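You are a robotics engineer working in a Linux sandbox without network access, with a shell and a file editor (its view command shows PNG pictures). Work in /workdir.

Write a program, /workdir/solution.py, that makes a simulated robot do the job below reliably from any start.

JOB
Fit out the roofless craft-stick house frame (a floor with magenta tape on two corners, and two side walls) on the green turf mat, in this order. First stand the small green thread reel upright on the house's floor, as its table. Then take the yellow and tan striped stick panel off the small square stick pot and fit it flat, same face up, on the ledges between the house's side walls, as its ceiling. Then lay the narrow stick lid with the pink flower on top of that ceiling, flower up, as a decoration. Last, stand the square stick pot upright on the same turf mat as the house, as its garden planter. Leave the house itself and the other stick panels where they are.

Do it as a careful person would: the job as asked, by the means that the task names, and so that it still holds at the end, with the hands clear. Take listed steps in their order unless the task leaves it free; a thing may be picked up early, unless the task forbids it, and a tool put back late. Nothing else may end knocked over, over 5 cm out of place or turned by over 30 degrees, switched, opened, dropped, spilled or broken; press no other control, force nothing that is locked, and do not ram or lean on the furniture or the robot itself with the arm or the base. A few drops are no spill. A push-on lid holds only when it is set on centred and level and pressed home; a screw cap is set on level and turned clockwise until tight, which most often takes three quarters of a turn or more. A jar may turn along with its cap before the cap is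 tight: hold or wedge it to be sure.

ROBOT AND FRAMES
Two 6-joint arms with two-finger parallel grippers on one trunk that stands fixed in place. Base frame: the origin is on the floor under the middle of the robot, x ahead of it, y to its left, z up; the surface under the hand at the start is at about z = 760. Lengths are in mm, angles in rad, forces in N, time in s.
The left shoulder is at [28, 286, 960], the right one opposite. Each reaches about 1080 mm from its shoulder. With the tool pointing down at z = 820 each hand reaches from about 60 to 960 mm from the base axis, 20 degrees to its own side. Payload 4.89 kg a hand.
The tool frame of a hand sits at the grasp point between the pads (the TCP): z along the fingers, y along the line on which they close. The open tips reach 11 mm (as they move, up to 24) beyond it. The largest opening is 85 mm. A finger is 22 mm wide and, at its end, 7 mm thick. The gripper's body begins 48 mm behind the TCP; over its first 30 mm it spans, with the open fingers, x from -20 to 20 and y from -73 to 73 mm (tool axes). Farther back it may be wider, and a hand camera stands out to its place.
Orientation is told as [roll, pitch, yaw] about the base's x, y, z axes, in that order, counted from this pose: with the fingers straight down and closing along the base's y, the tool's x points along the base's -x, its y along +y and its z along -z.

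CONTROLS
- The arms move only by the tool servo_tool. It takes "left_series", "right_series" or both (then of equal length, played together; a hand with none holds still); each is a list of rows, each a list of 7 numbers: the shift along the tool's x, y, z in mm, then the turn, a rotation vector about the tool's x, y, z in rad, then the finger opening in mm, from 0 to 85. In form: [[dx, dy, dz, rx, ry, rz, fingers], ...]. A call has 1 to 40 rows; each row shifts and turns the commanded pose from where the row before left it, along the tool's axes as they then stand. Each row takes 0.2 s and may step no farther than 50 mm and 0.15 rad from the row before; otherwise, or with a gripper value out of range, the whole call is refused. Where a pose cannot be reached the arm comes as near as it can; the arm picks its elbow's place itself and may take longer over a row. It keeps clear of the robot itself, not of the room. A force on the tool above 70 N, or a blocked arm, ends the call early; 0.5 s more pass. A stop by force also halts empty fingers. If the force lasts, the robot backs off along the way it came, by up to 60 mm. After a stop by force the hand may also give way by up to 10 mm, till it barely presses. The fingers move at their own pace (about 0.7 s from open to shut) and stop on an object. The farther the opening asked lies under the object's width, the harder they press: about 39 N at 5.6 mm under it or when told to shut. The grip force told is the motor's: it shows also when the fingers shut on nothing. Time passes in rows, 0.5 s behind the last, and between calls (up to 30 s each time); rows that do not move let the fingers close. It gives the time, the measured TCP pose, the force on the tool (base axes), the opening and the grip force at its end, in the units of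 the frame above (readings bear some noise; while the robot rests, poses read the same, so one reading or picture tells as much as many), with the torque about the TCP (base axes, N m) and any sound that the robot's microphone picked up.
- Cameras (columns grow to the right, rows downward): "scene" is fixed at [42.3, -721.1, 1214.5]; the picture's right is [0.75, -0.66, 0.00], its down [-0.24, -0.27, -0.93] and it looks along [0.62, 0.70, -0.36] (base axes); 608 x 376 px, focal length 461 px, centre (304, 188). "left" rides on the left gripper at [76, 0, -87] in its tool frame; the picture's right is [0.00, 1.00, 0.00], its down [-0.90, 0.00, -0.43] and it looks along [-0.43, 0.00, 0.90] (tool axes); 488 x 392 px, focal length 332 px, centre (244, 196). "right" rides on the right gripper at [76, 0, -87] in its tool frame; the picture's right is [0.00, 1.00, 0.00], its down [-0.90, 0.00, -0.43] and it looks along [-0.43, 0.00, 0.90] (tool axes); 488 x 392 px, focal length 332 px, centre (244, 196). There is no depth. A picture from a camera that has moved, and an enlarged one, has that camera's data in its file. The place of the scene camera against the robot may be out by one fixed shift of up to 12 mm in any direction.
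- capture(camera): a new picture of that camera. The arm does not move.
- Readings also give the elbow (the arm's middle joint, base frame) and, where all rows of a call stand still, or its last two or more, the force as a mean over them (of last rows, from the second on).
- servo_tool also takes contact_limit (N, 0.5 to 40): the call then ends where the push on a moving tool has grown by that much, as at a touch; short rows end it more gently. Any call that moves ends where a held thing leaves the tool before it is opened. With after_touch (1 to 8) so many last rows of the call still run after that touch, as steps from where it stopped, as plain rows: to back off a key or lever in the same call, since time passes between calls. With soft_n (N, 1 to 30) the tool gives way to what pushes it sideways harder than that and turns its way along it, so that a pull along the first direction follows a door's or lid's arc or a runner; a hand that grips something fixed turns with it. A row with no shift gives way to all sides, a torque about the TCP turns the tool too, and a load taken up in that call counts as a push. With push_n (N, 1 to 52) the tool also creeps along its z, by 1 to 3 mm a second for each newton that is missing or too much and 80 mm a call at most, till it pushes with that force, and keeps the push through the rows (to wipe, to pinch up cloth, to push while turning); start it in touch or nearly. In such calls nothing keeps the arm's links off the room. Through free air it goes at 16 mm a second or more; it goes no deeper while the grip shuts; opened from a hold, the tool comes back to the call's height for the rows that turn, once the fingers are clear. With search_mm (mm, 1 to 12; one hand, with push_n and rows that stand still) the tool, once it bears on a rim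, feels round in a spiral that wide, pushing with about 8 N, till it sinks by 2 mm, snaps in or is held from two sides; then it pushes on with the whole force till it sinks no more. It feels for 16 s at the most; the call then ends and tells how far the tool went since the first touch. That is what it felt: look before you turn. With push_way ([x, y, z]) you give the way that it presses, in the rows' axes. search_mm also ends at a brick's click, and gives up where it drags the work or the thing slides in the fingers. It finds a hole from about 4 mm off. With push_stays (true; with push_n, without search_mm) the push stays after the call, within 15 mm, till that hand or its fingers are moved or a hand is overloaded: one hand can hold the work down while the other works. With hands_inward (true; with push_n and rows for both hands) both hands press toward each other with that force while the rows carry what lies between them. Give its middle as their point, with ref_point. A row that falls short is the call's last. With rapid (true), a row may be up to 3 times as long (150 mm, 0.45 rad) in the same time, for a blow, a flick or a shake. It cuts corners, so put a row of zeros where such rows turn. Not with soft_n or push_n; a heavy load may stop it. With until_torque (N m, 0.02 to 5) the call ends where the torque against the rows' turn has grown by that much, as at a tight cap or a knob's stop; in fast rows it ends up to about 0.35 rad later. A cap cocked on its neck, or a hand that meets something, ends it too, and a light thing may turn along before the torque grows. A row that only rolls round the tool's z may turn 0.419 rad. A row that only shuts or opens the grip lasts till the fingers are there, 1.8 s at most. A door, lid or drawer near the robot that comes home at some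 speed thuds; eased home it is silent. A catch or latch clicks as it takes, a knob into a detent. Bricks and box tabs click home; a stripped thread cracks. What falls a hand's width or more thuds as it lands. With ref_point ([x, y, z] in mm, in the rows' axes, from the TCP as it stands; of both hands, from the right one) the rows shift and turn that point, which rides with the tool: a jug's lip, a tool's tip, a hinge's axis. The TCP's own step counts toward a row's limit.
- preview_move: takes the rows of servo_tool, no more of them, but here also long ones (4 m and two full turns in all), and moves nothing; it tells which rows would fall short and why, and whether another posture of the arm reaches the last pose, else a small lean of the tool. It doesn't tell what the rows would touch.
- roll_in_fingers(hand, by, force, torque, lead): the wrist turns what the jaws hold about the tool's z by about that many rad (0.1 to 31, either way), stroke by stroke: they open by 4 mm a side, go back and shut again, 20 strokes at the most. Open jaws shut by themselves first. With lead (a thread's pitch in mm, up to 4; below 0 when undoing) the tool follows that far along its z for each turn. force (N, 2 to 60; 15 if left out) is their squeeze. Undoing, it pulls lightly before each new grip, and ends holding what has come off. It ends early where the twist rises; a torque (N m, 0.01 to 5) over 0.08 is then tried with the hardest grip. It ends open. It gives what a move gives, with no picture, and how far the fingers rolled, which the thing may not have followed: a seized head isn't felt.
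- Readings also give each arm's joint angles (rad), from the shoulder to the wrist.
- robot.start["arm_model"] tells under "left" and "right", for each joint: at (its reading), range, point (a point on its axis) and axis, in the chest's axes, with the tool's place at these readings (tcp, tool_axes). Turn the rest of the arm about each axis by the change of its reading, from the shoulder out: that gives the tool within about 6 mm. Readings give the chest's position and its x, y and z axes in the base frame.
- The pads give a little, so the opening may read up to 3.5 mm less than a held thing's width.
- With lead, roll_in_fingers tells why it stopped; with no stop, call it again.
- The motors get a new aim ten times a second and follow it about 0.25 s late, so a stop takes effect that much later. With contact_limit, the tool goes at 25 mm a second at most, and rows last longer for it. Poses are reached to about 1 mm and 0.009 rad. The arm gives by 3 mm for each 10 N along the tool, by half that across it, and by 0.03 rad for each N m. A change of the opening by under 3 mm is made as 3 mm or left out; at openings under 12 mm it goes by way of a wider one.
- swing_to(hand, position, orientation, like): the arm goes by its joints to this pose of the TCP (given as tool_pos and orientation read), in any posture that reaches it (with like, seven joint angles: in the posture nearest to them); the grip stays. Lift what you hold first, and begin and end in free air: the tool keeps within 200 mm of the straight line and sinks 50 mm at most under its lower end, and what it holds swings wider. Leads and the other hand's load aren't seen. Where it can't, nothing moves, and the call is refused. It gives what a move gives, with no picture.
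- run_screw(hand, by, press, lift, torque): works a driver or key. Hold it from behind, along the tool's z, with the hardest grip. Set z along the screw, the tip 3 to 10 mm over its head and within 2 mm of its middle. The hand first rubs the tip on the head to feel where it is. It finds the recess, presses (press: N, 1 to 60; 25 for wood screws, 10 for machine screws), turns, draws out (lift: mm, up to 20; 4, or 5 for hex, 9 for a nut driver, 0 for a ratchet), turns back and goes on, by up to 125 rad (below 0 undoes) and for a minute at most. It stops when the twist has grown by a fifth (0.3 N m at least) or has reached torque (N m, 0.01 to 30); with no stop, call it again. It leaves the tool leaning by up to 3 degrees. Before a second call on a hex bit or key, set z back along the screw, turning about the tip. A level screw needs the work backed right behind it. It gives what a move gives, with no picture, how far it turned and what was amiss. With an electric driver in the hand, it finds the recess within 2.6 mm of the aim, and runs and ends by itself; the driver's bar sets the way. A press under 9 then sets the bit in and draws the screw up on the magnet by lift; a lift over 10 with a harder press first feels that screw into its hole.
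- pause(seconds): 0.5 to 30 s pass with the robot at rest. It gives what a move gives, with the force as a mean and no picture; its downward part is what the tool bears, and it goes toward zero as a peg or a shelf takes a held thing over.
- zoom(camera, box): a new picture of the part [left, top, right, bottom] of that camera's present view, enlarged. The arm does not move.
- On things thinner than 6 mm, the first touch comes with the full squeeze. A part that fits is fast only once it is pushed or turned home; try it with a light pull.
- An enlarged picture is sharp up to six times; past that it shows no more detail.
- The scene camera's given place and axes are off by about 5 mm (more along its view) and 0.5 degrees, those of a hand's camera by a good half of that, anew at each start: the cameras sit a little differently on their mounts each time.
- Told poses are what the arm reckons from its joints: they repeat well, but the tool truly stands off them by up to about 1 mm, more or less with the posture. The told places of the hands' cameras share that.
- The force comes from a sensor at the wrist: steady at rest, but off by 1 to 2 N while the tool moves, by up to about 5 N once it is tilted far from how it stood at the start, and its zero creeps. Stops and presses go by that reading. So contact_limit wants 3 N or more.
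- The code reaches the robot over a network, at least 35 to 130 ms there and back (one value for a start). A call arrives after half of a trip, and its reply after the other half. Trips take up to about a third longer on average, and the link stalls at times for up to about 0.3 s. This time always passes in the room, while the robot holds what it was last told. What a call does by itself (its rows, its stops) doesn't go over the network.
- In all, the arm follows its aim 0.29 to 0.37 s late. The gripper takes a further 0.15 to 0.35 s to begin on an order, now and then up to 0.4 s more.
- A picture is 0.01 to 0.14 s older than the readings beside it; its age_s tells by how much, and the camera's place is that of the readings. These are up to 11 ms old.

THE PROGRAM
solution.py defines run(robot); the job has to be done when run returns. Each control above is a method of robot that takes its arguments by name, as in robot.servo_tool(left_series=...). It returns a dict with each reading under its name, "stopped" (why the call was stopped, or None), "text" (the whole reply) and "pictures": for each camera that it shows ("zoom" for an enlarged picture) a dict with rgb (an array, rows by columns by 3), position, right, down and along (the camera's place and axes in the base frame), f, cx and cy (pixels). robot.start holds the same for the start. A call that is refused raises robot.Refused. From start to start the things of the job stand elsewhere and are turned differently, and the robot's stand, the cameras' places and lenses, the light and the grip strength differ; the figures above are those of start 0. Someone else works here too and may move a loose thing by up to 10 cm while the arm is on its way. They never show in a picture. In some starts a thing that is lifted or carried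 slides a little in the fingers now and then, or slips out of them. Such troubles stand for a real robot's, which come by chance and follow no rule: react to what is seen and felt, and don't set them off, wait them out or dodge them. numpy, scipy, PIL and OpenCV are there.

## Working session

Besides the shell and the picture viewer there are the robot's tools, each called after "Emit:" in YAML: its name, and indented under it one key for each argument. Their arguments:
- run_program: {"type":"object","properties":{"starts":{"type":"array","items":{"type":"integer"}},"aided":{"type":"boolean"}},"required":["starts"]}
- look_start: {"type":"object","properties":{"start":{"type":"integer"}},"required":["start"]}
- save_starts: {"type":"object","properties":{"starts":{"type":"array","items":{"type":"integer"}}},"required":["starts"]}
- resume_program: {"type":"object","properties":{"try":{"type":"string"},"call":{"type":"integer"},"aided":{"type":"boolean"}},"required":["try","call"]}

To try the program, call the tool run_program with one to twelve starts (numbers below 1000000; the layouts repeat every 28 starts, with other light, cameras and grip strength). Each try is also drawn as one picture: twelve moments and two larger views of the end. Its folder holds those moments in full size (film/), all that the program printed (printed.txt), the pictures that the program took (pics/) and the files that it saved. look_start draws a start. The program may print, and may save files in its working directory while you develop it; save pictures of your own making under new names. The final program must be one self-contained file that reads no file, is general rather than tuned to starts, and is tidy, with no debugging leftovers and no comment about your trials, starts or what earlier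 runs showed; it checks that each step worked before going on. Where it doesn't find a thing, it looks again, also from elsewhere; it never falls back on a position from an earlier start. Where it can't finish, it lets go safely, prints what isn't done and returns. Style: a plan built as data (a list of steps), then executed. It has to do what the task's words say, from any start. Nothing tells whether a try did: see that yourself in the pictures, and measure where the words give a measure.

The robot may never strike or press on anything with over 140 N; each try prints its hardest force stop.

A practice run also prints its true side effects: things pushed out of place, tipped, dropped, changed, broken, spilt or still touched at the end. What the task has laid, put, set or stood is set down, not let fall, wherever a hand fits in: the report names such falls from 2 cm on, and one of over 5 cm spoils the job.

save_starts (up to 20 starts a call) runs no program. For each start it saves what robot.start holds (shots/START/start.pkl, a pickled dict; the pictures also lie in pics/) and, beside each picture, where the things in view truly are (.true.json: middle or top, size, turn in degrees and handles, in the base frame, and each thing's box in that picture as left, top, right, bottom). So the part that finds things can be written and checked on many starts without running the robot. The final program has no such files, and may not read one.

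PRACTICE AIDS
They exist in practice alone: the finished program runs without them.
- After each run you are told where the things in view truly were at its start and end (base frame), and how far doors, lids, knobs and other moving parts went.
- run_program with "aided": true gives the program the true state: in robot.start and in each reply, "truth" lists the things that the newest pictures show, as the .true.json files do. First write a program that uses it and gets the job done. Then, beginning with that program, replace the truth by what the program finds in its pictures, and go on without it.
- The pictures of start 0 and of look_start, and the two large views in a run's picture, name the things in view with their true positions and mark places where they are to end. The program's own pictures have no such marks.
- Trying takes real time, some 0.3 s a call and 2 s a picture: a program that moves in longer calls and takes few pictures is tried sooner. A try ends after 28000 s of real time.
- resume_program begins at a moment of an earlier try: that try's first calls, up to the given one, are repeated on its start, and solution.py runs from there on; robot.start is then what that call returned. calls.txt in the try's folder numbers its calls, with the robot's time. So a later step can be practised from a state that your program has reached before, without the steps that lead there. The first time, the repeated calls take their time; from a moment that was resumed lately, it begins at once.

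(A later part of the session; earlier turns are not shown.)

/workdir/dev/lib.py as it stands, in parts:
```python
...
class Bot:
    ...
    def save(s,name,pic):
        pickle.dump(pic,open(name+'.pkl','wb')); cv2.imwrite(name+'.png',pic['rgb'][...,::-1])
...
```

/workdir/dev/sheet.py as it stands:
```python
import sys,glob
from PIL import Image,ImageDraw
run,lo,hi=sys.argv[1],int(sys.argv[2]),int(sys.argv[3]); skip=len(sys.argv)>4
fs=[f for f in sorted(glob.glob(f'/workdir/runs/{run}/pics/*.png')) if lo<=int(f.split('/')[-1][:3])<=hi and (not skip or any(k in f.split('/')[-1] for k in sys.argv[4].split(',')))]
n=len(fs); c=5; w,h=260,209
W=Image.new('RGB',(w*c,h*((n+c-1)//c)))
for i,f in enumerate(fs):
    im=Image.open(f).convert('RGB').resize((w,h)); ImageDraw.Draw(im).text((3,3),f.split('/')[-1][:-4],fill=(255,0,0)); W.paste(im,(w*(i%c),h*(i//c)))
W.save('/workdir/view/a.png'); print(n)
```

View /workdir/view/end045.png

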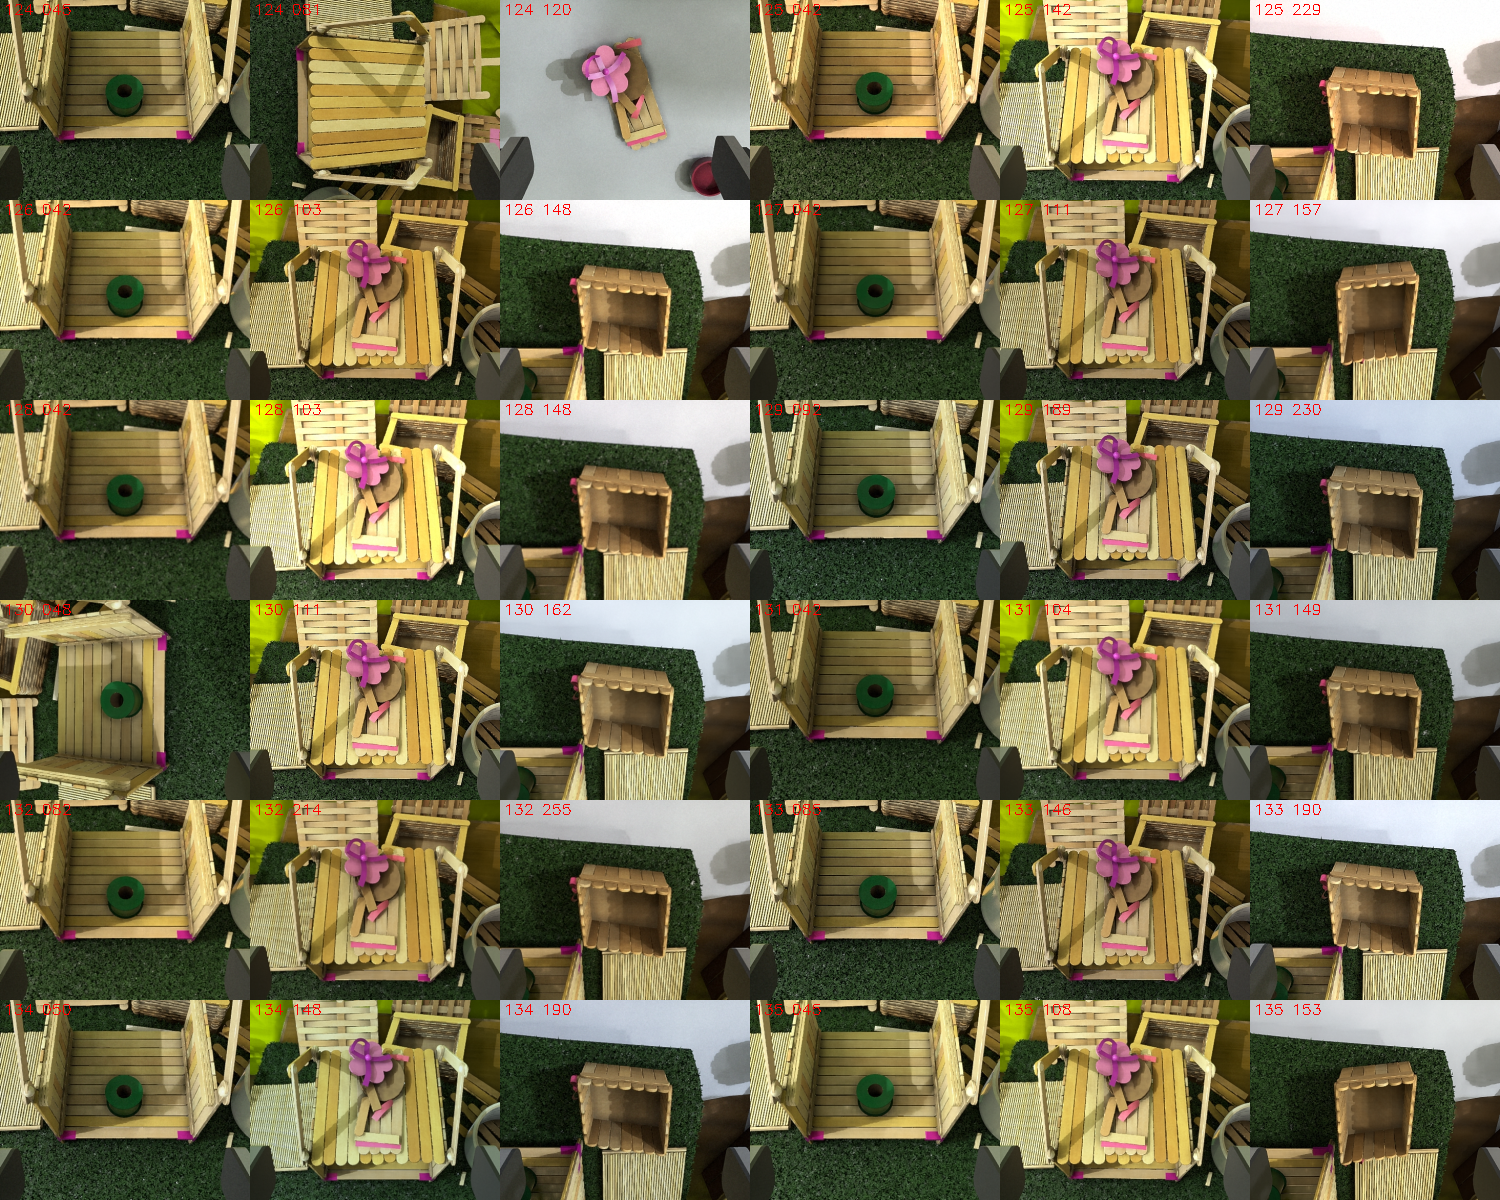

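```bash
cd /workdir && md5sum solution.py && wc -l solution.py && ls runs/045_start124 && cat runs/045_start124/printed.txt | tail -40 && ls runs/045_start124/pics | tail -60 | grep png | tr '\n' ' ' && python dev/sheet.py 045_start124 144 170
```

```text
d1ce8dcdf85a1633d74e6b54ba53b813  solution.py
1178 solution.py
calls.txt
film
film.png
pics
printed.txt
solution.py
Could not lay the lid on the ceiling: the right hand did not get where it was sent (stopped in row 23 (right hand): the held thing left the tool; the commanded pose is now the measured one)
Could not lay the lid on the ceiling: the right hand did not get where it was sent (stopped in row 7 (right hand): the held thing left the tool; the commanded pose is now the measured one)
Could not lay the lid on the ceiling: the lid is not to be seen
Could not lay the lid on the ceiling: the lid is not to be seen
Could not lay the lid on the ceiling: the lid is not to be seen
Could not lay the lid on the ceiling: the lid is not to be seen
Could not lay the lid on the ceiling: the lid is not to be seen
Could not lay the lid on the ceiling: the lid is not to be seen
Could not lay the lid on the ceiling: the lid is not to be seen
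Could not lay the lid on the ceiling: the lid is not to be seen
Could not lay the lid on the ceiling: the lid is not to be seen
Could not lay the lid on the ceiling: the lid is not to be seen
Could not lay the lid on the ceiling: the lid is not to be seen
Could not lay the lid on the ceiling: the lid is not to be seen
Could not lay the lid on the ceiling: the lid is not to be seen
Not done: lay the lid on the ceiling; stand the pot on the turf mat
238_right.png 240_right.png 242_left.png 244_left.png 247_left.png 251_right.png 253_right.png 255_left.png 257_left.png 260_left.png 264_right.png 266_right.png 268_left.png 270_left.png 273_left.png 277_right.png 279_right.png 281_left.png 283_left.png 286_left.png 290_right.png 292_right.png 294_left.png 296_left.png 299_left.png 302_right.png 304_right.png 307_left.png 309_left.png 312_left.png 10
```

View /workdir/view/a.png

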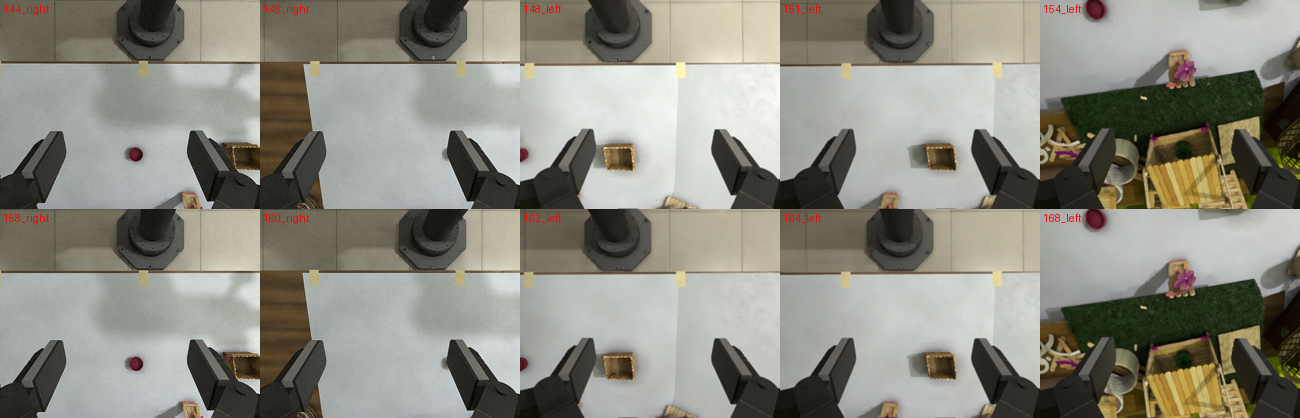

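```bash
cd /workdir && python -c "
from PIL import Image
im=Image.open('runs/045_start124/pics/154_left.png').convert('RGB')
a=im.crop((190,60,350,200)).resize((800,700),Image.LANCZOS)
import glob
fs=sorted(glob.glob('runs/045_start124/film/*'))
print(fs)
a.save('view/b.png')
"; ls runs/045_start124/pics | grep -i scene | tr '\n' ' '; md5sum solution.py runs/045_start124/solution.py runs/044_start112/solution.py
```

```text
['runs/045_start124/film/00_0s.png', 'runs/045_start124/film/01_28s.png', 'runs/045_start124/film/02_53s.png', 'runs/045_start124/film/03_81s.png', 'runs/045_start124/film/04_105s.png', 'runs/045_start124/film/05_134s.png', 'runs/045_start124/film/06_158s.png', 'runs/045_start124/film/07_206s.png', 'runs/045_start124/film/08_257s.png', 'runs/045_start124/film/09_324s.png', 'runs/045_start124/film/10_407s.png', 'runs/045_start124/film/11_495s.png']
000_scene.json 000_scene.png d1ce8dcdf85a1633d74e6b54ba53b813  solution.py
d1ce8dcdf85a1633d74e6b54ba53b813  runs/045_start124/solution.py
d1ce8dcdf85a1633d74e6b54ba53b813  runs/044_start112/solution.py
```

View /workdir/view/b.png

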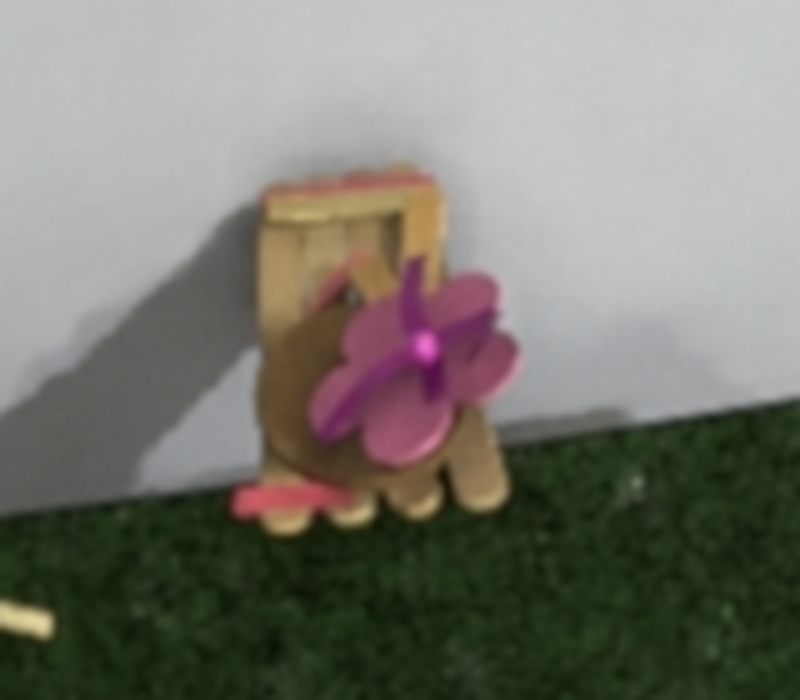

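View /workdir/runs/045_start124/film.png

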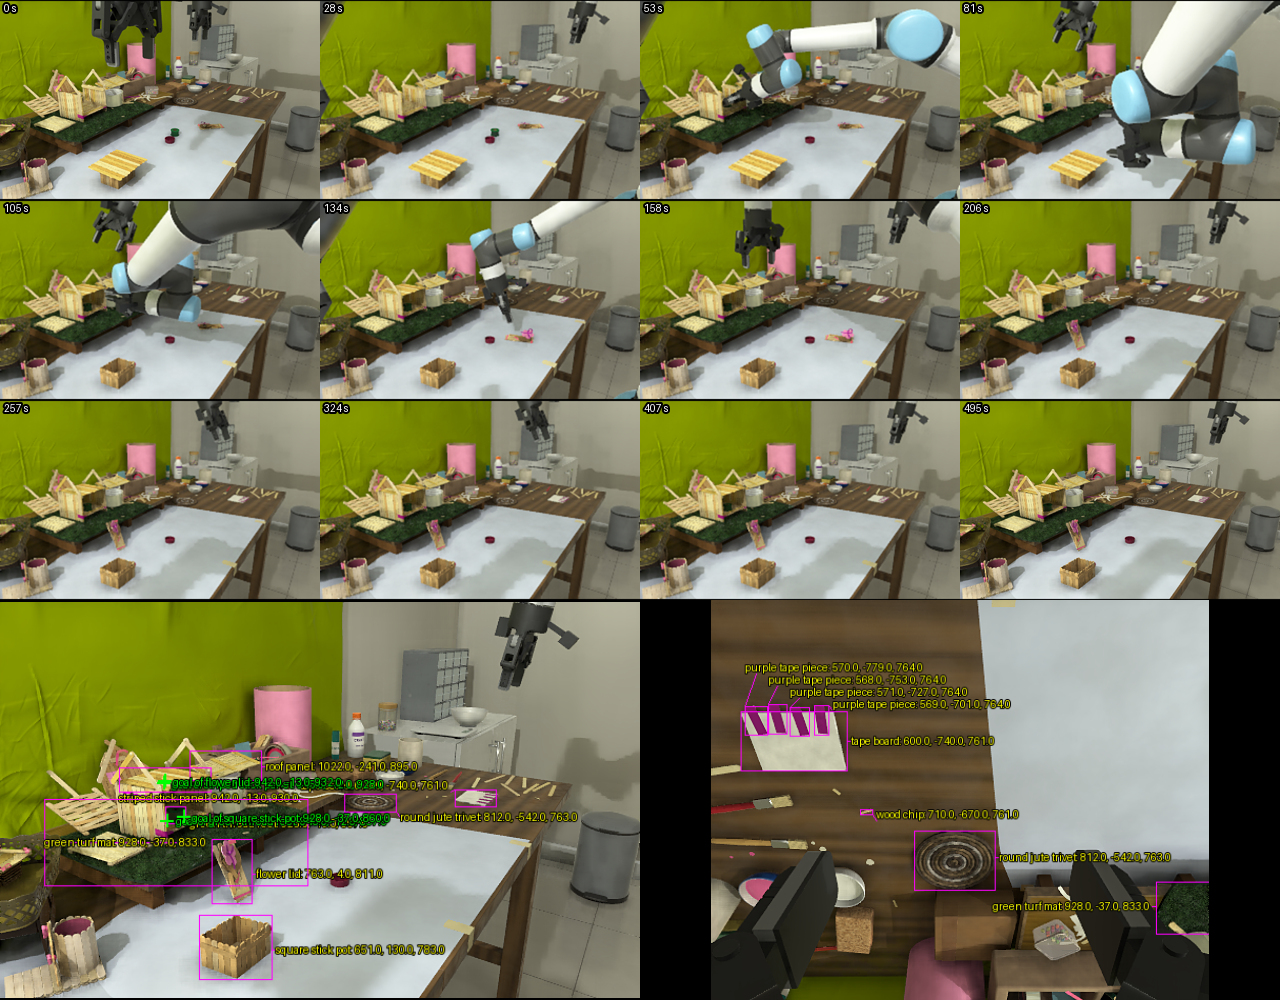

